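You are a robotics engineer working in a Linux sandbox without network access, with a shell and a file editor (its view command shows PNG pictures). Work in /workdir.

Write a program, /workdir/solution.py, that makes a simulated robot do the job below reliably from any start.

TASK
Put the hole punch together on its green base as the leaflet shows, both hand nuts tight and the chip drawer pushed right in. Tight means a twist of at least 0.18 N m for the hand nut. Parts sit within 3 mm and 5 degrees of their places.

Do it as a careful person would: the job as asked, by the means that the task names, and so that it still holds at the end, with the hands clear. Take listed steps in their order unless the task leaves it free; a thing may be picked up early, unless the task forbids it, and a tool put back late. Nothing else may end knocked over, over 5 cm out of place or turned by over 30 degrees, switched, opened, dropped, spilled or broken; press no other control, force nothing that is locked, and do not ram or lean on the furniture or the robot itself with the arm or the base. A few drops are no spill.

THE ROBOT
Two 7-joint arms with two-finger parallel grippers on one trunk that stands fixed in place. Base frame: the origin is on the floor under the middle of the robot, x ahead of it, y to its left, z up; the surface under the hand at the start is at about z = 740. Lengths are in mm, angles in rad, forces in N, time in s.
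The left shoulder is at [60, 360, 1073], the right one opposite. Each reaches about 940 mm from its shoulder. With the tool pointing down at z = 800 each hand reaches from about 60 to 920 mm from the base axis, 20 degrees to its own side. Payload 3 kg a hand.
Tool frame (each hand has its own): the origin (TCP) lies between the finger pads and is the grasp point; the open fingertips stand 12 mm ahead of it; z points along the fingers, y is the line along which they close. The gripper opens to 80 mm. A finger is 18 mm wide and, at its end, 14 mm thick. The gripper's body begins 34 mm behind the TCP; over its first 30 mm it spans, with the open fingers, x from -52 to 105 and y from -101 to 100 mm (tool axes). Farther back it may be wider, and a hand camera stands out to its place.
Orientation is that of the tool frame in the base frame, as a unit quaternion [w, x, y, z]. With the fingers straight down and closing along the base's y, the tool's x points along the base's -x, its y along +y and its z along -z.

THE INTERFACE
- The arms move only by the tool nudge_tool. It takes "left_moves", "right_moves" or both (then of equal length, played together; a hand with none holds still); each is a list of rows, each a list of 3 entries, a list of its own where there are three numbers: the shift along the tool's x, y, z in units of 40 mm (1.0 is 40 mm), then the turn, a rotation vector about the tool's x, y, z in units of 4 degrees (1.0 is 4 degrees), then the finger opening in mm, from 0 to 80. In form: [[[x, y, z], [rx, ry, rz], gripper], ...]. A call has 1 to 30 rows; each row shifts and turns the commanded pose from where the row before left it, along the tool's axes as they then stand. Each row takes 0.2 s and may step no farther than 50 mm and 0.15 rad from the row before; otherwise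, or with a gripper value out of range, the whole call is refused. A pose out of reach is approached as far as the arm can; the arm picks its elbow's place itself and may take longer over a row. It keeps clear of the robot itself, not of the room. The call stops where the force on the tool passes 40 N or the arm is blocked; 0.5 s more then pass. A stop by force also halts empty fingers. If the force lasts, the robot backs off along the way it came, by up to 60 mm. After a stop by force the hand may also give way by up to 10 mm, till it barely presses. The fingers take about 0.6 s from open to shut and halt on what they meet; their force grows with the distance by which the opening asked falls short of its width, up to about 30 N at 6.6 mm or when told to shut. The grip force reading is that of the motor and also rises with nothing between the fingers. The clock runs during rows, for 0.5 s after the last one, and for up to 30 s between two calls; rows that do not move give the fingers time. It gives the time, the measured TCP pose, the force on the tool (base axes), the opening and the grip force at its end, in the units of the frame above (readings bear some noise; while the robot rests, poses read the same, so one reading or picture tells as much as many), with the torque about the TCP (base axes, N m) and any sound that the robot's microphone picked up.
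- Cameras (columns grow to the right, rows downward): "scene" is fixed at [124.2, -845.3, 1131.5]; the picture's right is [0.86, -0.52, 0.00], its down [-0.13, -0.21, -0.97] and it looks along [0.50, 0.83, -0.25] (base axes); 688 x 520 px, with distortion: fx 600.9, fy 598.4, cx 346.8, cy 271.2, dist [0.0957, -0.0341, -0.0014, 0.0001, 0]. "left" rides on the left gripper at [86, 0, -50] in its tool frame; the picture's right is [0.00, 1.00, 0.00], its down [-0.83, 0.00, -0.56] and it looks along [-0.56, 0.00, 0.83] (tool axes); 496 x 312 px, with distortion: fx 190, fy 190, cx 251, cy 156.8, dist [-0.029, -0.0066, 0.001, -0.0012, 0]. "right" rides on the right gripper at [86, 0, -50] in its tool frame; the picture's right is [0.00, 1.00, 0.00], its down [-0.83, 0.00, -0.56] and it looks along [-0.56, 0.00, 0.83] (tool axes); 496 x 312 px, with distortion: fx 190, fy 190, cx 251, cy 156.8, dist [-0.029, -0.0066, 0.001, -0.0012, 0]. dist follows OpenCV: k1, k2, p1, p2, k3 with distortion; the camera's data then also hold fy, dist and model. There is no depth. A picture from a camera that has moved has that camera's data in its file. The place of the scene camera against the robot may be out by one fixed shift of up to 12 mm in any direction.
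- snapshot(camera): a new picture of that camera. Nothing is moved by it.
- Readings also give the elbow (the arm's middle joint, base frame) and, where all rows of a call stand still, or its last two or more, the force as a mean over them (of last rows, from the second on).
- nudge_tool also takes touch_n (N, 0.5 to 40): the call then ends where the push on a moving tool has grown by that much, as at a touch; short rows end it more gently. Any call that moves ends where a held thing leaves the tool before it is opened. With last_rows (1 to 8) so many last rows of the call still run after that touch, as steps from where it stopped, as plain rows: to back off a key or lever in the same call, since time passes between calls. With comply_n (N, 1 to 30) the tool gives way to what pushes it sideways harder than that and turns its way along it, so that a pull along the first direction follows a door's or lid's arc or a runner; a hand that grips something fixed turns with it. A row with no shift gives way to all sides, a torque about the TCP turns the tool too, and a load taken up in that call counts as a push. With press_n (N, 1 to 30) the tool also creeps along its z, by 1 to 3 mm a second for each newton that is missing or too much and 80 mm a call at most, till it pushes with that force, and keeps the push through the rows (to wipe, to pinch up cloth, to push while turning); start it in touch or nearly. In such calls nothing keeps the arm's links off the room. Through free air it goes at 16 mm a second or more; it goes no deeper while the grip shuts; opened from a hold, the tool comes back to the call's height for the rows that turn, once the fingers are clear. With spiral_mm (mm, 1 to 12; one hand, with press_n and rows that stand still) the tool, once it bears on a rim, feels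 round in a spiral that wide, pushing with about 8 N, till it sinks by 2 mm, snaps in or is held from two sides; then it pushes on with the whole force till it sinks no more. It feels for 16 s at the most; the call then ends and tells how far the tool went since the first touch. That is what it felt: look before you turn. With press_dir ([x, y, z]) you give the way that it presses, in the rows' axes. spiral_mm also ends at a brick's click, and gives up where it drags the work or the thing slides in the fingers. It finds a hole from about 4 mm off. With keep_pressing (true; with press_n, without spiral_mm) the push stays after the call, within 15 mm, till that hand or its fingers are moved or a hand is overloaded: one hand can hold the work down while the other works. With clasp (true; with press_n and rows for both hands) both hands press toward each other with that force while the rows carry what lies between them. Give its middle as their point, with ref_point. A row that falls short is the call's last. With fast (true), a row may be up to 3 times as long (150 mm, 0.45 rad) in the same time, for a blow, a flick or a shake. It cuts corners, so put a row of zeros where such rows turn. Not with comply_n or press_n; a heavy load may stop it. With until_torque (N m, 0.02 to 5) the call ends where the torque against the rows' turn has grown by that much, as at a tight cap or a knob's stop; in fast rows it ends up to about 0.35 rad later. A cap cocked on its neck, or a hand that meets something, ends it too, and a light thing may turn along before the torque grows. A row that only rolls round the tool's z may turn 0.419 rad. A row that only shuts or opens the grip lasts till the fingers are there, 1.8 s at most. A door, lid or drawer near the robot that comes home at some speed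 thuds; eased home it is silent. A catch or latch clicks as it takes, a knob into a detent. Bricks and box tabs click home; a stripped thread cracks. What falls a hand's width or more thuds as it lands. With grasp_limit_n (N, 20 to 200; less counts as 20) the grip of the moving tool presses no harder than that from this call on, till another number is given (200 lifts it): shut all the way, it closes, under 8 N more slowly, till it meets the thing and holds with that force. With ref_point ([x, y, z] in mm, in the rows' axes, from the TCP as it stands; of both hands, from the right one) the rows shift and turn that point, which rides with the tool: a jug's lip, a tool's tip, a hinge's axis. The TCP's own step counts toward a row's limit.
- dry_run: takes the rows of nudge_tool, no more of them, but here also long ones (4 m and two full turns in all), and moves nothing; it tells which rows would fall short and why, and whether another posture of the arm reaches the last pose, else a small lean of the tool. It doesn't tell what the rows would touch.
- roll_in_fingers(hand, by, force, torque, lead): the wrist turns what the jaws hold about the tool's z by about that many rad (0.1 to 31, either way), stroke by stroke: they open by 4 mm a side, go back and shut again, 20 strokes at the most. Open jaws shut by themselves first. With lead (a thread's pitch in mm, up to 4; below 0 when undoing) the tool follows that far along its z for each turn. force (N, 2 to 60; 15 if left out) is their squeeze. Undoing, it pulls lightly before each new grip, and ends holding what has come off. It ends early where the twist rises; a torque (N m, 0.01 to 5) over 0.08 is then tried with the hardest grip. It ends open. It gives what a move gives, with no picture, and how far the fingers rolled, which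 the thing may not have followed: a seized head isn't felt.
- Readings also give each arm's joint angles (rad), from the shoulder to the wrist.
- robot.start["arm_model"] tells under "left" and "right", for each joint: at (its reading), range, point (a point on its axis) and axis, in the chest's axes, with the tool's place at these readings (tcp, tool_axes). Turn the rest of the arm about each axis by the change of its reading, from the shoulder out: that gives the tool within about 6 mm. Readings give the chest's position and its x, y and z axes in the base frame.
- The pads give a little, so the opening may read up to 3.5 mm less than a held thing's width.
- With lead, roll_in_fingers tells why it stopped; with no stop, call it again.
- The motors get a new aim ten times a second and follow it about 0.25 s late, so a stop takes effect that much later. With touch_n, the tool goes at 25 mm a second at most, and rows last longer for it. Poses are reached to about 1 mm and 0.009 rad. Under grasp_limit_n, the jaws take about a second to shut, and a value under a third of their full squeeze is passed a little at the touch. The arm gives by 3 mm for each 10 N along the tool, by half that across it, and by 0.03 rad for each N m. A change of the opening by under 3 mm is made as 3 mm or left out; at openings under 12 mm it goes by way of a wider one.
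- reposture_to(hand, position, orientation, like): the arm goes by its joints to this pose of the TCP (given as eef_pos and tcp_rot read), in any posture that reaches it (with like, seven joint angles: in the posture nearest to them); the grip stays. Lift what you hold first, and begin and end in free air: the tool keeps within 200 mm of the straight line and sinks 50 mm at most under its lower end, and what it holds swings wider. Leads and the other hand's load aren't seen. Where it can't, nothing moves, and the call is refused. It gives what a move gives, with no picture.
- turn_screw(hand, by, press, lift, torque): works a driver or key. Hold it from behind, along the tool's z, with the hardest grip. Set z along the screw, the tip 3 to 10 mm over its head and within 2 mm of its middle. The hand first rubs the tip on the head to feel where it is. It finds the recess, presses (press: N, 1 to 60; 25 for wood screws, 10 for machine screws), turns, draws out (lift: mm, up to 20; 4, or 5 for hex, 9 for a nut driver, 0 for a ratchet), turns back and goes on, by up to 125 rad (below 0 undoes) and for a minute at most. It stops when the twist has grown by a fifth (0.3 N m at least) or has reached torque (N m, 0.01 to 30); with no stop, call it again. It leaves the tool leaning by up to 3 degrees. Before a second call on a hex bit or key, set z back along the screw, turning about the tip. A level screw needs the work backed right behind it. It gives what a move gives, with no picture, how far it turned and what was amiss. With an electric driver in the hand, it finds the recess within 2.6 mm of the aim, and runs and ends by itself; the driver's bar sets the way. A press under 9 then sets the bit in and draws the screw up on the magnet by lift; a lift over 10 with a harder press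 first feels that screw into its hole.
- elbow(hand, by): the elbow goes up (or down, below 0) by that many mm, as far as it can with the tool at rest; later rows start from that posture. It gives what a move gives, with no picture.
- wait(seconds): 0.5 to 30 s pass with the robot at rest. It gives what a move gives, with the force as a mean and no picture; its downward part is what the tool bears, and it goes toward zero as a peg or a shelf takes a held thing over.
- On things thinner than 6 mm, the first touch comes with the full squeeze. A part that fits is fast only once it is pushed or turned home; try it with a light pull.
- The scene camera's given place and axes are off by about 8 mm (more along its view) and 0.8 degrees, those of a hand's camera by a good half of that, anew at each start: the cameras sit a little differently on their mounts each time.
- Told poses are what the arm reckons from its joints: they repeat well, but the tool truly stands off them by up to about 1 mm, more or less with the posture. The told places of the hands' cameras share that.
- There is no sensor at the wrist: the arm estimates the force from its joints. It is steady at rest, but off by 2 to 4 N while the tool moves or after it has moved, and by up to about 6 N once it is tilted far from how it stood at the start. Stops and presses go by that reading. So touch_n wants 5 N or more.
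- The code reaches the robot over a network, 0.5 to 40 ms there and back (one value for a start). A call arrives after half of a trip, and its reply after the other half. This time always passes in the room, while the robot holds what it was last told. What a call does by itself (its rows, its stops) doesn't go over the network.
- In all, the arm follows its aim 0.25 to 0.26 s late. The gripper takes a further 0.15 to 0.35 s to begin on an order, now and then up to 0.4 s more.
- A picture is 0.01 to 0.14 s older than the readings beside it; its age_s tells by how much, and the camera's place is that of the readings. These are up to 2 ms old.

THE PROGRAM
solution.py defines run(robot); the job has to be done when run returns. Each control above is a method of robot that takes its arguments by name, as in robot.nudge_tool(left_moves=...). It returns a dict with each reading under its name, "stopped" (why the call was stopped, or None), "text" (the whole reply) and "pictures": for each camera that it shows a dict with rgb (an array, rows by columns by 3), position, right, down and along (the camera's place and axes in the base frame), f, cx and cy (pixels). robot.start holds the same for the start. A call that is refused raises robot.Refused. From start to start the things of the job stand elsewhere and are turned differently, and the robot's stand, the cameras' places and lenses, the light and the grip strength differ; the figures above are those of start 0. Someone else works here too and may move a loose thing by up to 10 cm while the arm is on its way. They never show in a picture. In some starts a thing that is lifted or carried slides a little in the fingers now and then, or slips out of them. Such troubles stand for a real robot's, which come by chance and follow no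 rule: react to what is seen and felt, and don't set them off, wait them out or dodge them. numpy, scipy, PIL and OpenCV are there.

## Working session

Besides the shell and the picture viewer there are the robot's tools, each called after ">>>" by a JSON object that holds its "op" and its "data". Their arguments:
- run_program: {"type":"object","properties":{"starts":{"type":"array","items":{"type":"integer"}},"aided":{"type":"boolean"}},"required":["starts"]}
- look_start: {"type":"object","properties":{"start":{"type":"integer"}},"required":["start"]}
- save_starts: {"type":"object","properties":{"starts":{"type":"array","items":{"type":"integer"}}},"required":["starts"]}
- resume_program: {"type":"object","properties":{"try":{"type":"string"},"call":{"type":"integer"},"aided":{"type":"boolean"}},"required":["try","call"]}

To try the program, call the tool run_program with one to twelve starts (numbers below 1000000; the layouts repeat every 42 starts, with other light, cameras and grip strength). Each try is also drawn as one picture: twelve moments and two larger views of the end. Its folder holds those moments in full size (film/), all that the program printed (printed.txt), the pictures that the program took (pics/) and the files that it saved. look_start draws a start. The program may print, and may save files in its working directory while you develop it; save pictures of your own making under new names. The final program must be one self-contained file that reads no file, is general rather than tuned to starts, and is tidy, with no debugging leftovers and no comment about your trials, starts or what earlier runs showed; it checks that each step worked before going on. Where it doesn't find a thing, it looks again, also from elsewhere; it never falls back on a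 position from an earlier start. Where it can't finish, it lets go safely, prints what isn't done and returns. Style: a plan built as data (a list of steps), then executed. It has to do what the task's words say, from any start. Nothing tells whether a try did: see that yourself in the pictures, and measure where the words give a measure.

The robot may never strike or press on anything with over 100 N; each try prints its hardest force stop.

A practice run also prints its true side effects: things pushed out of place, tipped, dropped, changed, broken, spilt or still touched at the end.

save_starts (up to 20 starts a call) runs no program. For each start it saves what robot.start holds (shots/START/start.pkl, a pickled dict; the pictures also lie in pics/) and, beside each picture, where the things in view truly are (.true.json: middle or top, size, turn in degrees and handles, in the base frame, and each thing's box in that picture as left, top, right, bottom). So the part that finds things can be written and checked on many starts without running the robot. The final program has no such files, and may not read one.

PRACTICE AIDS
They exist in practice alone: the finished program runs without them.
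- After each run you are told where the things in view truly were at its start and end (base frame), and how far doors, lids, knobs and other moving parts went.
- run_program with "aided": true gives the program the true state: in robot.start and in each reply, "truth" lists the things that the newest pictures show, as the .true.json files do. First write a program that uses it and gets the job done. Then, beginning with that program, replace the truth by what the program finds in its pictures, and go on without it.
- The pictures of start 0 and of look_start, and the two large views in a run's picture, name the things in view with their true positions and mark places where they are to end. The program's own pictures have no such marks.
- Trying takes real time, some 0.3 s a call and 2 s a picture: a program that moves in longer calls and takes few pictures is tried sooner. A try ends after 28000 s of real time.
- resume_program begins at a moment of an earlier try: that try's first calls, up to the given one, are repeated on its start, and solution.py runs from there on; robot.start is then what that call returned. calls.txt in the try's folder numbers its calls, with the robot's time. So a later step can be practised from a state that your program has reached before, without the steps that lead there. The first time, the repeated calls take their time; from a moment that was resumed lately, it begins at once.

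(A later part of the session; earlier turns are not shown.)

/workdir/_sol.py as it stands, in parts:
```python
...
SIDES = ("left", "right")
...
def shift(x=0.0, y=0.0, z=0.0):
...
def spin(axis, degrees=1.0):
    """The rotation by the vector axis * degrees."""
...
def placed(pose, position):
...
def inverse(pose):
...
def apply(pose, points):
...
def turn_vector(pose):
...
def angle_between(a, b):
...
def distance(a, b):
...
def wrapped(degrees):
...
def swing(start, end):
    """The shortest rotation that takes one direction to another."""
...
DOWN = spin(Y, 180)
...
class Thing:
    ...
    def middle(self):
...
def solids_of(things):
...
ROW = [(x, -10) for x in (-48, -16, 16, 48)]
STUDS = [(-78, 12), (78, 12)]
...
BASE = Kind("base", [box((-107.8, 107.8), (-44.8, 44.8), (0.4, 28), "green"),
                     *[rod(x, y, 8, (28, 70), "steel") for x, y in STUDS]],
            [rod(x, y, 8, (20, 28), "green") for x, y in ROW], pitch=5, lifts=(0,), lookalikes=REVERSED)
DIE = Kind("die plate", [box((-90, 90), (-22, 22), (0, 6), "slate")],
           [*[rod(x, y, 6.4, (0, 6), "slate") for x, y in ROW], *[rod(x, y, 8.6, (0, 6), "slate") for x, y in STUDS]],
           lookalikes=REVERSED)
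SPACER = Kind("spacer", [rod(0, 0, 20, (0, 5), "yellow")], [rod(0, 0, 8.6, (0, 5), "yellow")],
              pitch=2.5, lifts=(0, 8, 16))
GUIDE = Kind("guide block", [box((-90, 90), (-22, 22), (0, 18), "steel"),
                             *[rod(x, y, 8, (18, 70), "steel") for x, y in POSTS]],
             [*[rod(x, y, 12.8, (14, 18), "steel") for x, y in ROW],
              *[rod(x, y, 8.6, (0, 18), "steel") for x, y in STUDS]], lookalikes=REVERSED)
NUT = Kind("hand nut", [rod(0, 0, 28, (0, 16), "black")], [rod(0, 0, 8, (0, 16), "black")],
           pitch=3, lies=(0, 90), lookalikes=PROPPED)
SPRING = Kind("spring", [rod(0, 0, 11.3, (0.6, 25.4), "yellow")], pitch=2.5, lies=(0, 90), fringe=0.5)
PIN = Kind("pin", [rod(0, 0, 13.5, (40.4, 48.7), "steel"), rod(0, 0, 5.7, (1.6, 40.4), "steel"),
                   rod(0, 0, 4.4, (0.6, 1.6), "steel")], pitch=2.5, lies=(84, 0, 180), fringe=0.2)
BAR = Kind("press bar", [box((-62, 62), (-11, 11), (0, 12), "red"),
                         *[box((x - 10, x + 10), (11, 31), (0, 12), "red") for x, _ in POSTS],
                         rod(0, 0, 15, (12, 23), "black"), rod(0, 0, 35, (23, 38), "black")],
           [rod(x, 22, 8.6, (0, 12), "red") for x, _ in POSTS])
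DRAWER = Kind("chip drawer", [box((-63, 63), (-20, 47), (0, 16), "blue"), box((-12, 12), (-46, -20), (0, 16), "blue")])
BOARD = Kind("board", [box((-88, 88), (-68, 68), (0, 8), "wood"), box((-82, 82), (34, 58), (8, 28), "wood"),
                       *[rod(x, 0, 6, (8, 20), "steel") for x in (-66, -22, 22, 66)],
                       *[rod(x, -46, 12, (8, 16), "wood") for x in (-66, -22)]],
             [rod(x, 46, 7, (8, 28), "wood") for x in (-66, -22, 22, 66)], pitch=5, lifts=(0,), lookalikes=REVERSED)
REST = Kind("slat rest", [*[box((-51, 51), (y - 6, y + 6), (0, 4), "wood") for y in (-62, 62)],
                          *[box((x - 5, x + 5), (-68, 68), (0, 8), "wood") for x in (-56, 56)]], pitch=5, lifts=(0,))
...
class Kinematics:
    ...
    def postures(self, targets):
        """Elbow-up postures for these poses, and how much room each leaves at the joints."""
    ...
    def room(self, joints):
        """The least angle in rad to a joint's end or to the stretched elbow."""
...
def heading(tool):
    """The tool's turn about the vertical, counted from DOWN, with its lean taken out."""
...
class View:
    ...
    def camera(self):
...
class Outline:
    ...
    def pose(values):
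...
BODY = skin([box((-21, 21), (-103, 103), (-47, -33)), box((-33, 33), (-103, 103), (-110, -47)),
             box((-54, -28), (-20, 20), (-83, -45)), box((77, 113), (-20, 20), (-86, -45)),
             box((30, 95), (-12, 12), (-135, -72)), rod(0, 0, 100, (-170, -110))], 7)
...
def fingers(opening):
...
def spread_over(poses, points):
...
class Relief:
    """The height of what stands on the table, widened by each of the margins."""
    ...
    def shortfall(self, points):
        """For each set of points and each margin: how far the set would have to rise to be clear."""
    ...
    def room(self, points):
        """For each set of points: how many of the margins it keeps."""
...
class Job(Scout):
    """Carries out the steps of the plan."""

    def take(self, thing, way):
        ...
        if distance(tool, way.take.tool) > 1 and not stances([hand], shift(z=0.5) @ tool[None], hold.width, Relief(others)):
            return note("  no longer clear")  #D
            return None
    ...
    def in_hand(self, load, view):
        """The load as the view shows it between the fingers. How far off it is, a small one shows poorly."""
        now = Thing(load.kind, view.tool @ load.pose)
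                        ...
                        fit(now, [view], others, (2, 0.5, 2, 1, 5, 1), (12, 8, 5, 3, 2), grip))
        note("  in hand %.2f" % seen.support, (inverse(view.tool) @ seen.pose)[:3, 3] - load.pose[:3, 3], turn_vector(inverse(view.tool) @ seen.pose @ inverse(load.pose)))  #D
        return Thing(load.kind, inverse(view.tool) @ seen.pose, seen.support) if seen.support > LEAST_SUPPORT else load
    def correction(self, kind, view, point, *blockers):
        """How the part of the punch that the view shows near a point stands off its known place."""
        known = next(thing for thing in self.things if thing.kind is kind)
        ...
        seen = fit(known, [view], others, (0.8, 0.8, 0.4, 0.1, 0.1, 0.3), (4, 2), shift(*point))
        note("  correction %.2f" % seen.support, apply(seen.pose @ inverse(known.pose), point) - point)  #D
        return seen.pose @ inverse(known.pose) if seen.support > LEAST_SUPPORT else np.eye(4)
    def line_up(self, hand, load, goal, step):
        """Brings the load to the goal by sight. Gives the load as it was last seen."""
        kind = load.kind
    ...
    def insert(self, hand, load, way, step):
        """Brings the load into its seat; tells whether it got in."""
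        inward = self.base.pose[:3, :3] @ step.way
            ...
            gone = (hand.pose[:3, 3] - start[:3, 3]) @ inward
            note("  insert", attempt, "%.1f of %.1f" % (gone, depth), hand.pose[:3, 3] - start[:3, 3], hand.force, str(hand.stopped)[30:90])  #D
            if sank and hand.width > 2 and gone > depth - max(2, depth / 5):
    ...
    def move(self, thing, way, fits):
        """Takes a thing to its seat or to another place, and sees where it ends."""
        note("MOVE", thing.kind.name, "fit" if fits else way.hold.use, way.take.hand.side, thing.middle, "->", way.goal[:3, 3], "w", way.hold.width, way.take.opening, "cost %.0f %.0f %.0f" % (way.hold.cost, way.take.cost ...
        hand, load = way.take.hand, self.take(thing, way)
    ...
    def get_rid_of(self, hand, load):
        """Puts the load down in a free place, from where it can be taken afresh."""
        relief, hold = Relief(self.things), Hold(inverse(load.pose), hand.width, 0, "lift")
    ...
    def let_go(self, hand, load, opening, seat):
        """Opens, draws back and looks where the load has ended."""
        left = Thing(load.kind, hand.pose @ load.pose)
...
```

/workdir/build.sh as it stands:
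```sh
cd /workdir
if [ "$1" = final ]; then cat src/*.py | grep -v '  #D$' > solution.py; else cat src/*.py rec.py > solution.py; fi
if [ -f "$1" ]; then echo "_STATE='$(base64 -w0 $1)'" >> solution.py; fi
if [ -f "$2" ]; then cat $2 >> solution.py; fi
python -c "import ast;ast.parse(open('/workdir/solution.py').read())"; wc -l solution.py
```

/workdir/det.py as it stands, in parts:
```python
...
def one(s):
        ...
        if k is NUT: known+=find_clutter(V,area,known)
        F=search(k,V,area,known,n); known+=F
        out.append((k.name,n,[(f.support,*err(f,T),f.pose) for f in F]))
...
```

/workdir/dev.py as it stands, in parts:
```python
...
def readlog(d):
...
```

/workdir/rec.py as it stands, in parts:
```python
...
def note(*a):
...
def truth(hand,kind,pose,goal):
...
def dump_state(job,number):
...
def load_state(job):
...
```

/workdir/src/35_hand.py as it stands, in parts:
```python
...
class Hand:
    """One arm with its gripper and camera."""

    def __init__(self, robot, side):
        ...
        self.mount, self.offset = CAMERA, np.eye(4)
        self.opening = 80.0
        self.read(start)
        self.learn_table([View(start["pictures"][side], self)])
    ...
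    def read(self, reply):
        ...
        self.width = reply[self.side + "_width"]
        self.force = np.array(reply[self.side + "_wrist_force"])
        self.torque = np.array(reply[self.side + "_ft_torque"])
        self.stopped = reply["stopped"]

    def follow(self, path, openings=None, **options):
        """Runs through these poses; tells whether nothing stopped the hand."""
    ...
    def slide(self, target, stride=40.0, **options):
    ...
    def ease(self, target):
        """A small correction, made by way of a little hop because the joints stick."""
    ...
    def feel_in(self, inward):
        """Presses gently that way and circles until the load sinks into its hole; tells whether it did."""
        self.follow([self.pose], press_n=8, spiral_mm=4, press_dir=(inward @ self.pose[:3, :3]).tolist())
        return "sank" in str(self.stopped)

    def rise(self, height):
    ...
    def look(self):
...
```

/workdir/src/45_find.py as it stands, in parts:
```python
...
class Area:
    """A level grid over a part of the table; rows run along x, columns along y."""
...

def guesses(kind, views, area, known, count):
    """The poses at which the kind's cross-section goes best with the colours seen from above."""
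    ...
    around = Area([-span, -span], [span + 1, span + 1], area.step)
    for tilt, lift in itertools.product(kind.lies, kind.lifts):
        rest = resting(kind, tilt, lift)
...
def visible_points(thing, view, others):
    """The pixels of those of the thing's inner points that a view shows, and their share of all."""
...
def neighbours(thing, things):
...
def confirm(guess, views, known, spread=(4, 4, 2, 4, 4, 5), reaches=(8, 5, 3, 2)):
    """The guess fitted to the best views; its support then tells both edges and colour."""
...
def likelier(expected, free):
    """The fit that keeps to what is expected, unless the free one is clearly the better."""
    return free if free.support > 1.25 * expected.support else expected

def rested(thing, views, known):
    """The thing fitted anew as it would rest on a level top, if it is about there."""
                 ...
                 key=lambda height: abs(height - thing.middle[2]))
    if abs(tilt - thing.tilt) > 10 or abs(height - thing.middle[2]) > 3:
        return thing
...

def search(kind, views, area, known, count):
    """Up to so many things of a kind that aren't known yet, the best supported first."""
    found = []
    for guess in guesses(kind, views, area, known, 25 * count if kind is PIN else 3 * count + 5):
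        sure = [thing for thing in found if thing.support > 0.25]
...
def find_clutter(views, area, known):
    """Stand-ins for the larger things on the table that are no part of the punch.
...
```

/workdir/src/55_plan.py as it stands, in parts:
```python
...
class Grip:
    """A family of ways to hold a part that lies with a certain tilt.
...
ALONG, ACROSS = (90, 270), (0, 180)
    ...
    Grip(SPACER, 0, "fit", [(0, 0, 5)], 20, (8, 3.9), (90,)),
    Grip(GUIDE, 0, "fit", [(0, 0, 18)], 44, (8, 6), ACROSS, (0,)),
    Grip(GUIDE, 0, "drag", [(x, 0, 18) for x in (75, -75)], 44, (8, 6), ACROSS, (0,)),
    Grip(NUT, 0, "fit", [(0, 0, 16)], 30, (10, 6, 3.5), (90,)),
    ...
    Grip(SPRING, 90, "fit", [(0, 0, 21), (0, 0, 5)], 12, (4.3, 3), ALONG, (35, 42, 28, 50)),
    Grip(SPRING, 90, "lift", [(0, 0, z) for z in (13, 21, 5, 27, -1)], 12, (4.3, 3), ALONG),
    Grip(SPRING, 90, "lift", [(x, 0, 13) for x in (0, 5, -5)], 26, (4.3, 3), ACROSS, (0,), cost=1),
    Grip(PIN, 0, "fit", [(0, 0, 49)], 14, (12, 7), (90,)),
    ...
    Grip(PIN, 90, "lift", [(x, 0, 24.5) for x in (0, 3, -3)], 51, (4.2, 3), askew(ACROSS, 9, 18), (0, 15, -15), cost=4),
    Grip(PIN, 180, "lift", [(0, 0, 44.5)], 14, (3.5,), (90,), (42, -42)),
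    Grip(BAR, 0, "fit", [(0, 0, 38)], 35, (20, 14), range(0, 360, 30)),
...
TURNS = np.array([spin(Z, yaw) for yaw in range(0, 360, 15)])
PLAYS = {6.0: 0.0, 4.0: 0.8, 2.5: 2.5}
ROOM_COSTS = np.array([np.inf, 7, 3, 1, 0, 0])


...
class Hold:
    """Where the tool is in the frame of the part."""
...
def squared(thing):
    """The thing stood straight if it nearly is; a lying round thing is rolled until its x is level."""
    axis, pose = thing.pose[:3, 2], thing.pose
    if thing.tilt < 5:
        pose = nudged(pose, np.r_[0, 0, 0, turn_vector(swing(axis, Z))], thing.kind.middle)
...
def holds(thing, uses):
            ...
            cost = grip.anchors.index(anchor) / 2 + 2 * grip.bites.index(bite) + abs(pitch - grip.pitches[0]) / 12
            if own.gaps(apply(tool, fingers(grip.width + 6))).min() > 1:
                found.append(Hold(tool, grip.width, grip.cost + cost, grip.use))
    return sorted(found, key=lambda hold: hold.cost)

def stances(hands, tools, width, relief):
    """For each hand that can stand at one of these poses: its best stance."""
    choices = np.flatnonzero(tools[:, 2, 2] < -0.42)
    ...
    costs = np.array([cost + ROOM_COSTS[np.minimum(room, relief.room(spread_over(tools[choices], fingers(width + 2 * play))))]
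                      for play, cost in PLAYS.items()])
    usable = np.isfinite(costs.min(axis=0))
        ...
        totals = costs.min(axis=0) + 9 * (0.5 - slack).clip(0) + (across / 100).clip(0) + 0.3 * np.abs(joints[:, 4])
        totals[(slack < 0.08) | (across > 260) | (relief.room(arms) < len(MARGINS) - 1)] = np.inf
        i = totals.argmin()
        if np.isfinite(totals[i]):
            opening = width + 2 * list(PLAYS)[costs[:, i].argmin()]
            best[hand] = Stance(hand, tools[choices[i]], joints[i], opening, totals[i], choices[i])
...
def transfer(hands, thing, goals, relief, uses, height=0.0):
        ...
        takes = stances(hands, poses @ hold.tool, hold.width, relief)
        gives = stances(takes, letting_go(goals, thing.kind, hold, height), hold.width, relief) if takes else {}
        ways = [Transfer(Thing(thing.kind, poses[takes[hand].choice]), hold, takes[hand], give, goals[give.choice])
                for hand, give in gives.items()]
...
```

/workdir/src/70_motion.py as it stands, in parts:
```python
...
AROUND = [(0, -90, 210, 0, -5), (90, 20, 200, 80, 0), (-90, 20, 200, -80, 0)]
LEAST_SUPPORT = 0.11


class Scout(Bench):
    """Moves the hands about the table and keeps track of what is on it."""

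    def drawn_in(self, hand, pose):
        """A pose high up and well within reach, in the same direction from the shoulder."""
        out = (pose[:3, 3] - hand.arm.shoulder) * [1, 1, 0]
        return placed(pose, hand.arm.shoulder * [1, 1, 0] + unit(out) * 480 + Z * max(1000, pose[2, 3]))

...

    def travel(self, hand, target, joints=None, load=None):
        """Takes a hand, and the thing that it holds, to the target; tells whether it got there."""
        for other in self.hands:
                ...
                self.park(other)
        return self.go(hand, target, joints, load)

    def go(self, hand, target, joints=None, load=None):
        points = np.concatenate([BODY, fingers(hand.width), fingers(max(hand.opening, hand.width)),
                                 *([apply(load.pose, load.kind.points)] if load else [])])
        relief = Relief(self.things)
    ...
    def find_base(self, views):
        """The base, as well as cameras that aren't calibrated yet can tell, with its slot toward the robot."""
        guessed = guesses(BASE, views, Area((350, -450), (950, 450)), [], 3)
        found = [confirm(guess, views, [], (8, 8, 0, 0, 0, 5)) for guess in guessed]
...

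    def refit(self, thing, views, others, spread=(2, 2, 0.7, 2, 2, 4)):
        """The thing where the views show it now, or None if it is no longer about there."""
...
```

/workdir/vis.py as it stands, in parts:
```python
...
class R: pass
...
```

```bash
cd /workdir && cp -r src src_bak5 && python - <<'E'
def sub(p,*pairs):
    s=open(p).read()
    for a,b in zip(pairs[::2],pairs[1::2]):
        assert s.count(a)==1,(p,a,s.count(a))
        s=s.replace(a,b)
    open(p,'w').write(s)
sub('src/35_hand.py',
'''    """One arm with its gripper and camera."""
''','''    """One arm with its gripper and camera. Its load is what it holds, in the tool's frame."""
''',
'''        self.opening = 80.0
''','''        self.opening, self.load, self.misses = 80.0, None, []
''',
'''        self.force = np.array(reply[self.side + "_wrist_force"])
        self.torque = np.array(reply[self.side + "_ft_torque"])
        self.stopped = reply["stopped"]
''','''        self.force = np.array(reply[self.side + "_wrist_force"])  #D
        self.torque = np.array(reply[self.side + "_ft_torque"])  #D
        self.stopped = reply["stopped"] or ""
        if self.load and (self.width < 2 or "left the tool" in self.stopped):
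            note("LOST", self.load.kind.name, self.pose[:3, 3], self.width, self.stopped[:80])  #D
            self.load = None
''',
'''press_n=8, spiral_mm=4, press_dir=(inward @ self.pose[:3, :3]).tolist())
        return "sank" in str(self.stopped)
''','''press_n=7, spiral_mm=3, press_dir=(inward @ self.pose[:3, :3]).tolist())
        return "sank" in self.stopped

    def twist(self, degrees, torque, pitch):
        """Turns what lies between the fingers down its thread; tells whether it took that torque."""
        self.read(self.robot.roll_in_fingers(hand=self.side, by=np.radians(degrees).item(), force=40, torque=torque, lead=pitch))
        return "torque asked for" in self.stopped

    def roll_to(self, pose):
        """Opens, and only then rolls to the heading of that pose."""
        self.follow([self.pose, self.pose @ spin(Z, wrapped(heading(self.pose) - heading(pose)))])
''')
sub('src/45_find.py',
'''def guesses(kind, views, area, known, count):''','''def guesses(kind, views, area, known, count, lifts):''',
'''itertools.product(kind.lies, kind.lifts):''','''itertools.product(kind.lies, lifts):''',
'''free.support > 1.25 * expected.support else''','''free.support > 1.25 * expected.support + 0.05 else''',
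'''def search(kind, views, area, known, count):''','''def search(kind, views, area, known, count, lifts):''',
'''else 3 * count + 5):''','''else 3 * count + 5, lifts):''',
'''abs(height - thing.middle[2]) > 3:''','''abs(height - thing.middle[2]) > 5:''')
sub('src/55_plan.py',
'''(8, 6), ACROSS, (0,)),
    Grip(GUIDE, 0, "drag", [(x, 0, 18) for x in (75, -75)], 44, (8, 6), ACROSS, (0,)),''','''(5.8,), ACROSS, (0,)),
    Grip(GUIDE, 0, "drag", [(x, 0, 18) for x in (75, -75)], 44, (5.8,), ACROSS, (0,)),''',
'''(4.3, 3), ALONG),
    Grip(SPRING, 90, "lift", [(x, 0, 13)''','''(4.3, 3), ALONG, (0, 15, -15, 30, -30, 45, -45)),
    Grip(SPRING, 90, "lift", [(x, 0, 13)''',
'''    Grip(PIN, 180, "lift"''','''    Grip(PIN, 90, "lift", [(x, 7, 44.5) for x in (0, 3, -3, 6, -6)], 9, (4,), ACROSS, (0, 10, -10), cost=3),
    Grip(PIN, 180, "lift"''',
'''PLAYS = {6.0: 0.0, 4.0: 0.8, 2.5: 2.5}
''','''PLAYS = {6.0: 0.0, 4.0: 0.8, 2.5: 2.5}
PLAYS_TO_LET_GO = {**PLAYS, 1.4: 3.5}
''',
'''    if thing.tilt < 5:''','''    if thing.tilt < (5 if thing.kind.round else 1.5):''',
'''.min() > 1:
                found''','''.min() > 0.4:
                found''',
'''def stances(hands, tools, width, relief):
    """For each hand that can stand at one of these poses: its best stance."""''','''def stances(hands, tools, width, relief, plays=PLAYS):
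    """For each hand that can stand at one of these poses: its best stance. Where it has missed before costs more."""''',
'''for play, cost in PLAYS.items()])''','''for play, cost in plays.items()])''',
'''        totals[(slack < 0.08)''','''        for miss in hand.misses:
            totals += 4 * (np.abs(tools[choices] - miss) < [0.4, 0.4, 0.4, 12]).all(axis=(1, 2))
        totals[(slack < 0.08)''',
'''list(PLAYS)[costs''','''list(plays)[costs''',
'''        gives = stances(takes, letting_go(goals, thing.kind, hold, height), hold.width, relief) if takes else {}
''','''        if not takes:
            continue
        gives = stances(takes, letting_go(goals, thing.kind, hold, height), hold.width, relief, PLAYS_TO_LET_GO)
''')
E
cat > src/60_steps.py <<'E'


# ---------------------------------------------------------------- the leaflet

@dataclass
class Step:
    """One step of the plan. Seats are places in the frame of the base.

    A part comes in along 'way', lined up with the part 'on'. It first meets that part 'mouth' short of its
    seat, where it must be within 'play' of its line. The rim of its tightest hole lies 'rim' beyond the mouth.
    It gets so many tries for each grip, and is let go 'drop' short of its seat.
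    """
    words: str
    action: str
    kind: Kind = None
    seats: tuple = ()
    on: Kind = BASE
    mouth: float = 0.0
    rim: float = 0.0
    drop: float = 0.0
    play: float = 0.6
    way: tuple = (0, 0, -1)
    tries: int = 2


PLAN = [
    Step("find the base and the parts", "survey"),
    Step("lay the die plate over the studs", "fit", DIE, [(0, 0, 28)], mouth=42),
    Step("drop a spacer on each stud", "fit", SPACER, [(x, y, 34) for x, y in STUDS], mouth=36),
    Step("move parts away that the punch would shut in", "make_room"),
    Step("set the guide block on the spacers", "fit", GUIDE, [(0, 0, 39)], mouth=31),
    Step("start a hand nut on each stud", "fit", NUT, [(x, y, 64) for x, y in STUDS], mouth=6),
    Step("turn both hand nuts tight", "tighten", NUT, [(x, y, 57) for x, y in STUDS]),
    Step("stand a spring in each counterbore", "fit", SPRING, [(x, y, 53) for x, y in ROW], GUIDE, mouth=4),
    Step("put a pin through each spring", "fit", PIN, [(x, y, 39) for x, y in ROW], GUIDE, mouth=40, rim=26, drop=10, tries=1),
    Step("slip the press bar over the posts", "fit", BAR, [(0, -10, 88)], GUIDE, mouth=21),
    Step("start the chip drawer in its slot", "fit", DRAWER, [(0, -52, 1)], mouth=40, play=0.8, way=(0, 1, 0)),
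    Step("push the chip drawer right in", "push_home", DRAWER, [(0, -22, 2)]),
]
FITTING = {step.kind: step for step in PLAN if step.action == "fit"}
STOCK = {BOARD: 1, DIE: 1, GUIDE: 1, REST: 1, BAR: 1, DRAWER: 1, NUT: 2, SPACER: 2, SPRING: 4, PIN: 4}


def kinds_before(kind):
    return list(itertools.takewhile(lambda other: other is not kind, FITTING))


class Unfinished(Exception):
    """The job cannot go on."""


class Bench:
    """What stands on the table, and the choice of the next thing to move."""

    def __init__(self, hands):
        self.hands, self.base = hands, None
        self.things, self.seated = [], []

    def loose(self, *kinds):
        return [thing for thing in self.things if thing.kind in (kinds or FITTING) and thing not in self.seated]

    def without(self, *things):
        return [thing for thing in self.things if thing not in things]

    def replace(self, old, new):
        self.things = self.without(old) + ([new] if new else [])
        self.seated = [thing for thing in self.seated if thing is not old]

    def enter_seated(self, old, kind, seat):
        self.replace(old, Thing(kind, seat))
        self.seated.append(self.things[-1])

    def doubted(self, thing):
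        """Whether the hands have missed a loose thing so often that it may be something else."""
        misses = [miss for hand in self.hands for miss in hand.misses if np.linalg.norm(miss[:3, 3] - thing.middle) < 35]
        return len(misses) > 1 and thing in self.loose()

    def seats(self, step):
        return [self.base.pose @ shift(*seat) for seat in step.seats]

    def free_seats(self, step):
        taken = [thing.pose for thing in self.seated if thing.kind is step.kind]
        return [seat for seat in self.seats(step) if all(abs((inverse(seat) @ pose)[0, 3]) > 10 for pose in taken)]

    def fitting(self, thing, relief):
        """The best way to put the thing straight into a free seat. Inner seats go first, for their room."""
        step = FITTING[thing.kind]
        seats = self.free_seats(step)
        innermost = min(distance(seat, self.base.pose) for seat in seats)
        goals = [likes_of(step.kind, seat) for seat in seats if distance(seat, self.base.pose) < innermost + 1]
        return transfer(self.hands, thing, np.concatenate(goals), relief, ("fit",), step.drop)

    def at_its_turn(self, thing):
        """The relief as it will be when the thing is to be fitted."""
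        earlier = kinds_before(thing.kind)
        built = [Thing(kind, seat) for kind in earlier for seat in self.free_seats(FITTING[kind])]
        return Relief(self.without(*self.loose(*earlier, thing.kind)) + built)

    def moving_aside(self, thing, others, freeing=None):
        """The best way to bring the thing to a place from which it can be fitted, and the cost of it all.

        With 'freeing' it must also leave room to take that other thing.
        """
        relief, later = Relief(others), self.at_its_turn(thing)

        def onward(moved):
            blocked = freeing and not self.can_take(freeing, [other for other in others if other is not freeing] + [moved])
            return cost_of(self.fitting(moved, later)) + 99 * bool(blocked)

        best = lift_aside(self.hands, thing, free_places(thing.kind, self.base, relief), relief, onward)
        return best if best[0] < 25 else min(best, drag_aside(self.hands, thing, relief, onward), key=lambda pair: pair[0])

    def can_take(self, thing, others):
        thing, relief = squared(thing), Relief(others)
        return any(stances(self.hands, rolls_of(thing) @ hold.tool, hold.width, relief) for hold in holds(thing, ("fit", "lift")))

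    def next_move(self, step):
        """A loose part of this step, or one that is in its way; how to move it; and whether that fits it."""
        parts = self.loose(step.kind)
        ways = [self.fitting(part, Relief(self.without(part))) for part in parts]
        options = [(cost_of(way), part, way, True) for part, way in zip(parts, ways)]
        for part in parts if min(map(cost_of, ways)) > 8 else ():
            cost, way = self.moving_aside(part, self.without(part))
            options.append((cost + 3, part, way, False))
            for other in neighbours(part, self.loose()) if min(option[0] for option in options) > 12 else ():
                if self.can_take(part, self.without(part, other)) and not self.can_take(part, self.without(part)):
                    cost, way = self.moving_aside(other, self.without(other), freeing=part)
                    options.append((cost + 6, other, way, False))
        cost, *best = min(options, key=lambda option: option[0])
        return best if cost < 99 else None

    def early_move(self, part):
        """A way to move the part aside now, if it would be hard to take once the punch has grown."""
        later = cost_of(self.fitting(part, self.at_its_turn(part)))
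        cost, way = self.moving_aside(part, self.without(part)) if later > 6 else (0, None)
        return way if cost + 3 < later else None
E
python - <<'E'
def sub(p,*pairs):
    s=open(p).read()
    for a,b in zip(pairs[::2],pairs[1::2]):
        assert s.count(a)==1,(p,a,s.count(a))
        s=s.replace(a,b)
    open(p,'w').write(s)
p='/workdir/src/70_motion.py'
sub(p,'''LEAST_SUPPORT = 0.11
''','''FRONT = [(45, -140, 175, 15, -15), (-45, -140, 175, -15, -15)]
PERCHES = (28, 34, 57)
LEAST_SUPPORT = 0.11
''',
'''joints=None, load=None):
        """Takes a hand, and the thing that it holds, to the target; tells whether it got there."""''','''joints=None):
        """Takes a hand and its load to the target, with the other hand out of the way; tells whether it got there."""''',
'''self.go(hand, target, joints, load)''','''self.go(hand, target, joints)''',
'''    def go(self, hand, target, joints=None, load=None):''','''    def go(self, hand, target, joints=None):''',
'''*([apply(load.pose, load.kind.points)] if load else [])''','''*([apply(hand.load.pose, hand.load.kind.points)] if hand.load else [])''',
'''Area((350, -450), (950, 450)), [], 3)''','''Area((350, -450), (950, 450)), [], 3, BASE.lifts)''',
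'''    """Moves the hands about the table and keeps track of what is on it."""
''','''    """Moves the hands about the table and keeps track of what is on it."""

    def __init__(self, hands):
        super().__init__(hands)
        self.just_seen = []
''')
s=open(p).read(); s=s[:s.index('    def refit(')]
s+='''    def refit(self, thing, views, others, spread=(2, 2, 0.7, 2, 2, 4), least=LEAST_SUPPORT):
        """The thing where the views show it now, or None if it is no longer about there."""
        seen = rested(confirm(thing, views, others, spread), views, others)
        note("  refit", thing.kind.name, "%.2f" % seen.support, seen.middle, seen.middle - thing.middle, "tilt %.0f" % seen.tilt)  #D
        return seen if seen.support > least else None

    def sits(self, kind, seat, views, others, least=LEAST_SUPPORT):
        """Whether the views show a thing of that kind in the seat."""
        seen = confirm(Thing(kind, seat), views, others, (1, 1, 1.5, 1.5, 1.5, 1), (6, 3, 2))
        note("  sits", kind.name, "%.2f" % seen.support, seen.middle, seen.middle - apply(seat, kind.middle), "tilt %.0f" % seen.tilt)  #D
        return seen.support > least and np.linalg.norm(seen.middle - apply(seat, kind.middle)) < 2.8 and seen.tilt < 7

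    def shown(self, thing, views):
        """How many times over the nearer views show the thing."""
        blockers = solids_of(neighbours(thing, self.things))
        return sum(visible_points(thing, view, blockers)[1] for view in views
                   if np.linalg.norm(thing.middle - view.camera[:3, 3]) < 330)

    def missing(self, kind):
        return STOCK[kind] - sum(thing.kind is kind and not self.doubted(thing) for thing in self.things)

    def take_stock(self, views, area, first=False, least=LEAST_SUPPORT):
        """Checks the loose things that the views show well, and looks in the area for all that are missing."""
        before = list(self.things)
        for thing in self.loose():
            if self.shown(thing, views) > 1.2:
                self.replace(thing, self.refit(thing, views, self.without(thing), least=0.7 * least))
        for kind in STOCK:
            if first and kind is NUT:
                self.things += find_clutter(views, area, self.things)
            if kind in FITTING and not first and not any(self.free_seats(FITTING[other]) for other in kinds_before(kind)):
                self.look_at_seats(FITTING[kind], views, least)
            on_base = Area(self.base.middle - [50, 115, 0], self.base.middle + [50, 115, 0])
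            for where, lifts in [(area, kind.lifts)] + [(on_base, PERCHES)] * (kind in FITTING and not first):
                if self.missing(kind) > 0:
                    found = search(kind, views, where, self.things, self.missing(kind), lifts)
                    note("  found", kind.name, self.missing(kind), lifts, *[(t.middle.round(), round(t.support, 2)) for t in found])  #D
                    self.things += [thing for thing in found if thing.support > least]
        self.just_seen = self.without(*before)

    def look_at_seats(self, step, views, least):
        """Takes note of parts that sit in seats thought to be free."""
        for seat in self.free_seats(step):
            there = next((thing for thing in self.loose(step.kind) if np.linalg.norm(thing.middle - apply(seat, step.kind.middle)) < 8), None)
            if (there or self.missing(step.kind) > 0) and self.sits(step.kind, seat, views, self.without(there), least):
                self.enter_seated(there, step.kind, seat)

    def nearest_hand(self, point):
        return min(self.hands, key=lambda hand: np.linalg.norm(hand.arm.shoulder - point))

    def look_around(self, point, places=AROUND):
        note("look_around", point)  #D
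        self.take_stock(self.look_from(self.nearest_hand(point), point, places), Area(point - 170, point + 170))

    def look_for(self, kind):
        """Looks all over the table for a missing part, from ever other places and with ever less doubt."""
        views = []
        for offset, least in (((0, 0, 0), LEAST_SUPPORT), ((-90, 70, 0), 0.08), ((40, -80, 0), 0.055)):
            note("look_for", kind.name)  #D
            views += self.look_all_over(self.base.middle + offset)
            self.take_stock(views, self.whole_table(), least=least)
            if self.missing(kind) <= 0 or not all(map(self.doubted, self.loose(kind))):
                break

    def row_stands(self):
        """Looks at the springs and pins from the front; those that are gone from their seats are looked for."""
        views, fallen = [], [thing for thing in self.seated if thing.kind in (SPRING, PIN)]
        for places in (FRONT, AROUND):
            if fallen:
                views += self.look_from(self.nearest_hand(self.base.middle), self.base.middle, places)
                fallen = [thing for thing in fallen if not self.sits(thing.kind, thing.pose, views, self.without(thing), 0.07)]
        for thing in fallen:
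            self.replace(thing, None)
        if fallen:
            self.take_stock(views, Area(self.base.middle - 200, self.base.middle + 200))
        return not fallen
'''
open(p,'w').write(s)
E
cat > src/80_job.py <<'E'


# ---------------------------------------------------------------- the work

HOVER = 42.0
TOUCH = 8.0
STANDOFF = 4.0
THREAD_PITCH = 1.25
FREE_QUARTER_TURNS = 22
TIGHT_TORQUE = 0.35


class Job(Scout):
    """Carries out the steps of the plan."""

    def sight(self, thing, way):
        """Brings the hand over a thing. Gives the thing as it lies now, or None if it isn't about there."""
        hand, sure, self.just_seen = way.take.hand, thing in self.just_seen, []
        hand.opening = way.take.opening
        if not self.travel(hand, shift(z=HOVER) @ way.take.tool, way.take.joints):
            hand.misses.append(way.take.tool)
            return None
        views = [hand.look()]
        seen = self.refit(way.thing, views, self.without(thing))
        if seen and np.linalg.norm(seen.middle - thing.middle) < 5:
            return squared(seen)
        return way.thing if sure or self.shown(thing, views) < 0.3 else None

    def take(self, thing, way):
        """Grips a thing, which becomes the hand's load if that works."""
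        hand, hold, seen = way.take.hand, way.hold, self.sight(thing, way)
        if not seen:
            return self.look_around(thing.middle)
        tool = seen.pose @ hold.tool
        if distance(tool, way.take.tool) > 1 and not stances([hand], shift(z=0.5) @ tool[None], hold.width, Relief(self.without(thing))):
            note("  no longer clear")  #D
            return self.replace(thing, seen)
        hand.follow([shift(z=24) @ tool] * 2)
        hand.follow([shift(z=height) @ tool for height in (22, 15, 8, 3, 0, 0)], touch_n=TOUCH)
        note("  at grip", hand.pose[:3, 3] - tool[:3, 3], hand.stopped[:20])  #D
        if distance(hand.pose, tool) < 2.5:
            slip = apply(inverse(tool), hand.pose[:3, 3]) * [1, 0, 1]
            hand.grip(0)
            note("  width", hand.width, hand.force)  #D
            if hold.width - 5 < hand.width < hold.width + 4 or hold.use == "lift" and hand.width > 2:
                hand.load = Thing(thing.kind, shift(*-slip) @ inverse(hold.tool))
                return self.replace(thing, None)
            hand.grip(way.take.opening)
        hand.misses.append(tool)
        hand.rise(HOVER)
        return self.look_around(thing.middle)

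    def in_hand(self, load, view):
        """The load as the view shows it between the fingers. How far off it is, a small one shows poorly."""
        now = Thing(load.kind, view.tool @ load.pose)
        others, grip = neighbours(now, self.things), view.tool @ shift(z=6)
        ray = placed(swing(Z, now.middle - view.camera[:3, 3]), grip[:3, 3])
        seen = likelier(fit(now, [view], others, (1.2, 1.2, 0.2, 0.3, 0.3, 1.5), (6, 3, 2), ray),
                        fit(now, [view], others, (2, 0.5, 2, 1, 5, 1), (12, 8, 5, 3, 2), grip))
        note("  in hand %.2f" % seen.support, (inverse(view.tool) @ seen.pose)[:3, 3] - load.pose[:3, 3], turn_vector(inverse(view.tool) @ seen.pose @ inverse(load.pose)))  #D
        return Thing(load.kind, inverse(view.tool) @ seen.pose) if seen.support > LEAST_SUPPORT else load

    def correction(self, kind, view, point, *blockers):
        """How the part of the punch that the view shows near a point stands off its known place."""
        known = next(thing for thing in (self.base, *self.seated) if thing.kind is kind)
        others = neighbours(known, self.things) + list(blockers)
        seen = fit(known, [view], others, (0.8, 0.8, 0.4, 0.1, 0.1, 0.3), (4, 2), shift(*point))
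        note("  correction %.2f" % seen.support, apply(seen.pose @ inverse(known.pose), point) - point)  #D
        return seen.pose @ inverse(known.pose) if seen.support > LEAST_SUPPORT else np.eye(4)

    def line_up(self, hand, goal, step):
        """Brings the load to the goal by sight."""
        load, kind = hand.load, hand.load.kind
        lead = Z * 2 * kind.middle[2] * (goal[2, 2] < 0)
        marks = np.array([lead] if kind.round or not kind.holes else [hole.pose[:3, 3] for hole in kind.holes])
        for attempt in range(6):
            if not hand.load:
                break
            view = hand.look()
            if attempt < 2:
                hand.load = self.in_hand(load, view)
                aim = self.correction(step.on, view, apply(goal, lead), Thing(kind, view.tool @ hand.load.pose)) @ goal
            now = hand.pose @ hand.load.pose
            if kind.round:
                aim = placed(swing(now[:3, 2], aim[:3, 2]) @ now, aim[:3, 3])
            errors = apply(aim, marks) - apply(now, marks)
            note("  off", errors[np.linalg.norm(errors, axis=1).argmax()], "%.1f" % angle_between(now[:3, 2], aim[:3, 2]))  #D
            if np.hypot(*errors.T[:2]).max() < step.play * (1 + attempt / 6) and np.abs(errors[:, 2]).max() < 1 \
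                    and angle_between(now[:3, 2], aim[:3, 2]) < 2.5:
                break
            hand.ease(aim @ inverse(hand.load.pose))

    def push_in(self, hand, step, depth):
        """Pushes the load straight in, and feels for the hole if it stops on its rim; tells whether it got in."""
        inward, start, rim = self.base.pose[:3, :3] @ step.way, hand.pose, STANDOFF + step.rim
        hand.follow([shift(*inward * way_in) @ start for way_in in (2, 4, 6, *np.arange(depth, 6.5, -4)[::-1], depth)], touch_n=TOUCH)
        gone = (hand.pose[:3, 3] - start[:3, 3]) @ inward
        note("  insert", "%.1f of %.1f" % (gone, depth), hand.pose[:3, 3] - start[:3, 3], hand.force, hand.stopped[30:90])  #D
        if hand.load and abs(gone - rim) < 2.3 and inward[2]:
            sank = hand.feel_in(inward)
            gone = (hand.pose[:3, 3] - start[:3, 3]) @ inward
            note("  feel", "%.1f" % gone, hand.pose[:3, 3] - start[:3, 3], hand.force, hand.stopped[30:90])  #D
        else:
            sank = True
        if sank and gone > max(rim + 2.3, 0.8 * depth):
            return True
        hand.slide(shift(*-inward * gone) @ hand.pose, 5)
        return False

    def insert(self, hand, way):
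        """Brings the load into its seat; tells whether it got in."""
        step = FITTING[way.thing.kind]
        depth = step.mouth + STANDOFF - (way.give.tool[2, 3] - (way.goal @ way.hold.tool)[2, 3])
        before = shift(*self.base.pose[:3, :3] @ step.way * -(step.mouth + STANDOFF)) @ way.goal
        if not self.travel(hand, before @ inverse(hand.load.pose), way.give.joints):
            return False
        for _ in range(step.tries):
            if hand.load:
                self.line_up(hand, before, step)
            if hand.load: truth(hand, step.kind, hand.pose @ hand.load.pose, way.goal)  #D
            if hand.load and self.push_in(hand, step, depth):
                return True
        return False

    def drag(self, hand, way):
        hand.rise(2)
        hand.slide(shift(*(way.goal - way.thing.pose)[:3, 3]) @ hand.pose, 8, touch_n=2 * TOUCH)
        return hand.rise(-2)

    def put_down(self, hand, stance):
        arrived = self.travel(hand, shift(z=22) @ stance.tool, stance.joints)
        if arrived:
            hand.follow([shift(z=height) @ stance.tool for height in (15, 8, 3, 0, 0)], touch_n=TOUCH)
        return arrived

    def move(self, thing, way, fits):
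        """Takes a thing to its seat or to another place, and sees where it ends."""
        note("MOVE", thing.kind.name, "fit" if fits else way.hold.use, way.take.hand.side, thing.middle, "->", way.goal[:3, 3], "w", way.hold.width, way.take.opening, way.give.opening, "cost %.0f %.0f %.0f" % (way.hold.cost, way.take.cost, way.give.cost))  #D
        hand = way.take.hand
        self.take(thing, way)
        if not hand.load:
            return
        if way.hold.use == "drag":
            done = self.drag(hand, way)
        else:
            done = hand.rise(HOVER) and hand.load and (self.insert(hand, way) if fits else self.put_down(hand, way.give))
        if not hand.load:
            hand.rise(HOVER)
            self.look_around(hand.pose[:3, 3])
        elif done:
            self.let_go(hand, way.give.opening, way.goal if fits else None)
        else:
            hand.misses.append(way.give.tool)
            self.get_rid_of(hand)
            if fits:
                self.row_stands()

    def get_rid_of(self, hand):
        """Puts the load down in a free place, from where it can be taken afresh."""
        note("get rid")  #D
        relief, kind, hold = Relief(self.things), hand.load.kind, Hold(inverse(hand.load.pose), hand.width, 0, "lift")
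        places = free_places(kind, self.base, relief)
        hand.rise(15)
        for first in range(0, min(len(places), 240), 60):
            stance = stances([hand], letting_go(places[first:first + 60], kind, hold), hold.width, relief).get(hand)
            if stance and hand.load and self.put_down(hand, stance):
                break
        if hand.load:
            self.let_go(hand, min(hold.width + 14, 80), None)
        else:
            self.look_around(hand.pose[:3, 3])

    def let_go(self, hand, opening, seat):
        """Opens, draws back and looks where the load has ended."""
        left, hand.load = Thing(hand.load.kind, hand.pose @ hand.load.pose), None
        hand.grip(opening)
        hand.rise(HOVER)
        views = [hand.look()]
        if seat is not None and self.sits(left.kind, seat, views, self.things):
            self.enter_seated(None, left.kind, seat)
        elif seat is not None:
            self.things.append(Thing(left.kind, seat))
            self.look_around(left.middle, FRONT + AROUND)
        elif seen := self.refit(left, views, self.things, (4, 4, 3, 4, 4, 8)):
            self.things.append(seen)
        else:
            self.things.append(left)
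            self.look_around(left.middle)
        truth(hand, left.kind, self.things[-1].pose, None)  #D

    def fit(self, step):
        """Fills the step's seats, after any earlier seats that have come free again."""
        for _ in range(6 + 4 * len(step.seats)):
            for kind in kinds_before(step.kind):
                if self.free_seats(FITTING[kind]):
                    self.fit(FITTING[kind])
            dump_state(self, self.number)  #D
            if not self.free_seats(step):
                if step.kind not in (SPRING, PIN) or self.row_stands():
                    return
                continue
            if all(map(self.doubted, self.loose(step.kind))):
                self.look_for(step.kind)
            choice = self.free_seats(step) and self.loose(step.kind) and self.next_move(step)
            if choice:
                self.move(*choice)
            elif not self.loose(step.kind) and self.free_seats(step):
                raise Unfinished(f"a {step.kind.name} was not found")
            elif self.free_seats(step):
                raise Unfinished(f"a {step.kind.name} lies where it can't be taken")
        raise Unfinished(f"a {step.kind.name} would not go in")

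    def make_room(self, _step):
        for kind in (NUT, SPRING, PIN, BAR, DRAWER):
            for _ in range(2 * STOCK[kind]):
                choice = next(((part, way) for part in self.loose(kind) if (way := self.early_move(part))), None)
                if choice is None:
                    break
                self.move(*choice, fits=False)

    def tighten(self, step):
        for seat in self.seats(step):
            nut = min((thing for thing in self.seated if thing.kind is NUT), key=lambda nut: distance(nut.pose, seat))
            if not any(self.screw_down(nut, seat) for _ in range(2)):
                raise Unfinished("a hand nut would not go tight")
            self.enter_seated(nut, NUT, seat)

    def screw_down(self, nut, seat):
        """Turns a nut by quarter turns across the row, where the fingers clear the posts; tells whether it is tight."""
        strokes = np.array([[seat @ shift(z=19) @ spin(Z, middle + side) @ DOWN for side in (45, 30, 0, -45)] for middle in (0, 180)])
        options = []
        for hand, stroke in itertools.product(self.hands, strokes):
            joints, slack = hand.arm.postures(stroke)
            merit = slack.min().clip(max=0.45) - np.linalg.norm(hand.arm.shoulder - seat[:3, 3]) / 2000
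            options.append((merit - (np.ptp(joints[:, 6]) > 2), hand, stroke, joints))
        _, hand, stroke, joints = max(options, key=lambda option: option[0])
        hand.opening = 42.0
        if not self.travel(hand, shift(z=30) @ stroke[2], joints[2]):
            return False
        wide, narrow, across, _ = self.correction(BASE, hand.look(), seat[:3, 3]) @ stroke
        hand.slide(across, 8, touch_n=2 * TOUCH)
        for _ in range(FREE_QUARTER_TURNS):
            hand.roll_to(wide)
            hand.follow([wide, *(wide @ spin(Z, angle) for angle in range(0, 91, 15))], [hand.opening] + [0] * 7)
            note("  stroke", hand.width, hand.force, hand.torque[2], hand.stopped[:40])  #D
        held = 0
        for _ in range(16):
            hand.roll_to(narrow)
            hand.follow([narrow] * 2)
            held = held + 1 if hand.twist(65, TIGHT_TORQUE, THREAD_PITCH) else 0
            note("  twist", held, "%.0f" % wrapped(heading(narrow) - heading(hand.pose)), hand.stopped[:60])  #D
            _p = hand.pose; hand.look(); hand.pose = _p; truth(hand, NUT, seat, seat)  #D
            if held == 2:
                break
        hand.roll_to(across)
        hand.rise(HOVER)
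        down = held == 2 and self.sits(NUT, seat, [hand.look()], self.without(nut), 0.04)
        return down or held == 2 and self.sits(NUT, seat, self.look_from(hand, seat[:3, 3], AROUND), self.without(nut), 0.04)

    def push_home(self, step):
        """Pushes on the end of the drawer's handle with shut fingers, harder if the drawer stays short."""
        seat = self.seats(step)[0]
        drawer = next(thing for thing in self.seated if thing.kind is DRAWER)
        inward = seat[:3, 1]
        ends = np.array([seat @ shift(0, -58, 15) @ spin(X, 10) @ spin(Z, yaw) @ DOWN for yaw in (90, 270)])
        options = stances(self.hands, ends, 2, Relief(self.without(drawer)))
        hand = min(options, key=lambda hand: options[hand].cost, default=self.nearest_hand(seat[:3, 3]))
        end = options[hand].tool if options else ends[0]
        note("push", options and options[hand].cost)  #D
        for force in (15, 25, 38):
            hand.opening = 0.0
            if self.travel(hand, shift(*-inward * 42) @ end):
                hand.slide(shift(*inward * force / 3) @ end, 4, touch_n=force)
            short = (end[:3, 3] - hand.pose[:3, 3]) @ inward
            note("  pushed", short, hand.force, hand.stopped[:30])  #D
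            hand.slide(shift(*-inward * 30) @ hand.pose, 15)
            hand.opening = 80.0
            hand.rise(HOVER)
            seen = fit(Thing(DRAWER, seat), [hand.look()], self.without(drawer), (2, 2, 0.5, 0.3, 0.3, 1))
            note("  drawer", seen.support, seen.pose[:3, 3] - seat[:3, 3])  #D
            truth(hand, DRAWER, seat, seat)  #D
            if short < 1.5 and seen.support > LEAST_SUPPORT and distance(seen.pose, seat) < 2.5:
                return self.enter_seated(drawer, DRAWER, seat)
        raise Unfinished("the chip drawer stays short of its place")

    def stand_clear(self):
        for hand in self.hands:
            if hand.load:
                self.get_rid_of(hand)
            self.park(hand)


def run(robot):
    job = Job([Hand(robot, side) for side in SIDES])
    first = load_state(job)  #D
    for number, step in enumerate(PLAN):
        if number < first: continue  #D
        job.number = number  #D
        try:
            dump_state(job, number)  #D
            note("STEP", step.words)  #D
            getattr(job, step.action)(step)
        except (Unfinished, robot.Refused) as trouble:
            note("UNFINISHED", trouble)  #D
            print(f"Not done, because {trouble}:", "; ".join(step.words for step in PLAN[number:]))
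            break
    job.stand_clear()
E
sed -i 's/F=search(k,V,area,known,n)/F=search(k,V,area,known,n,k.lifts)/' det.py
sh build.sh; export OMP_NUM_THREADS=1 OPENBLAS_NUM_THREADS=1; rm -f v/stuck_*; timeout 570 python pl.py 0 6 9 10 27 29 34 41
```

```text
1897 solution.py
0; 18s; eL9 pin(5+1+0); eL14 pin(1+2+0); spr(0+0+7); spr(3+0+4)
6; 42s; eL50 pin(3+0+0); eL9 pin(3+0+0); eL14 pin(0+7+0); spr(0+0+7); spr(4+1+3); L14 pin(0+0+0); F14 pin(0+0+0)
9; 31s; eL12 spr(2+1+0); eL14 pin(0+0+0); eF14 pin(0+0+0); eL9 pin(5+1+0); spr(3+0+4); F12 spr(1+1+0); spr(0+0+7)
10; 17s; eL14 pin(0+0+0); eL9 pin(5+1+0); spr(3+0+4); spr(0+0+7)
27; 17s; die(3+4+0); eF14 pin(0+0+0); eL9 pin(4+7+0); F44 gui(0+0+1); spr(0+0+7); spr(3+0+4)
29; 15s; eL50 pin(3+0+0); eL9 pin(3+0+0); spr(0+0+7); spr(4+0+3)
41; 18s; eL12 spr(2+3+0); eL50 pin(4+2+0); eF14 pin(0+0+0); eL9 pin(4+3+0); spr(0+0+7); spr(3+0+4); pin(3+0+4)
34; 28s; eF14 pin(0+0+0); eL14 pin(0+1+0); eF14 pin(0+1+0); D44 gui(0+1+1); spr(3+3+4); STUCK spring [164.  13.   5.]; pin(3+1+4); pin(1+3+4)
```

```bash
cd /workdir && cat > t7.py <<'E'
from stuck import *
K=loadk(glob.glob('v/stuck_34*')[0]); t=squared(K[0]); L=dev.readlog(glob.glob('runs/*_start4234')[0]); r=R(); r.start=L[0][2]; H=[Hand(r,k) for k in SIDES]
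print(t.middle,t.tilt,[(k.kind.name,k.middle.round()) for k in K[1:] if np.linalg.norm(k.middle-t.middle)<200])
for name,others in (('late',K[1:]),('early',[k for k in K[1:] if k.kind not in (GUIDE,NUT,SPRING,PIN)])):
    rel=Relief(others); rows=[]
    for h in holds(t,('fit','lift')):
        tool=(t.pose@h.tool)[None]; a=[rel.shortfall(spread_over(tool,p))[0,0] for p in (fingers(h.width+5),BODY)]
        rows.append((max(a),*a,h.cost,h.width,angle_between(tool[0,:3,2],-Z),len(stances(H,tool,h.width,rel))))
    print(name); print(np.array(sorted(rows))[:6])
E
python t7.py
```

```text
[ 643.03 -113.78  744.68] 88.74493392393616 [('base', array([630.,  50., 775.])), ('board', array([ 540., -155.,  753.])), ('press bar', array([722.,  -6., 758.])), ('pin', array([ 541., -262.,  746.])), ('die plate', array([630.,  50., 771.])), ('spacer', array([642., -28., 776.])), ('guide block', array([630.,  50., 814.])), ('hand nut', array([642., -28., 812.])), ('spring', array([620.,  34., 806.])), ('spring', array([620.,  66., 806.]))]
late
[[12.71 12.71  9.9   3.08 12.   28.    0.  ]
 [13.   13.    7.28  5.5  12.   30.    0.  ]
 [13.76 13.39 13.76  3.08 12.   42.    0.  ]
 [13.79 13.79  8.02  2.5  12.   35.    0.  ]
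 [14.01 14.01 11.2   1.08 12.   28.    0.  ]
 [14.3  14.3   8.58  3.5  12.   30.    0.  ]]
early
[[-1.04 -1.85 -1.04  5.   12.   30.    2.  ]
 [ 0.26 -0.55  0.26  3.   12.   30.    0.  ]
 [ 1.55  1.55 -0.9   4.5  12.   30.    0.  ]
 [ 2.85  2.85  0.4   2.5  12.   30.    0.  ]
 [ 4.9  -1.85  4.9   2.   12.   35.    0.  ]
 [ 6.13 -1.98  6.13  7.25 12.   45.    0.  ]]
```

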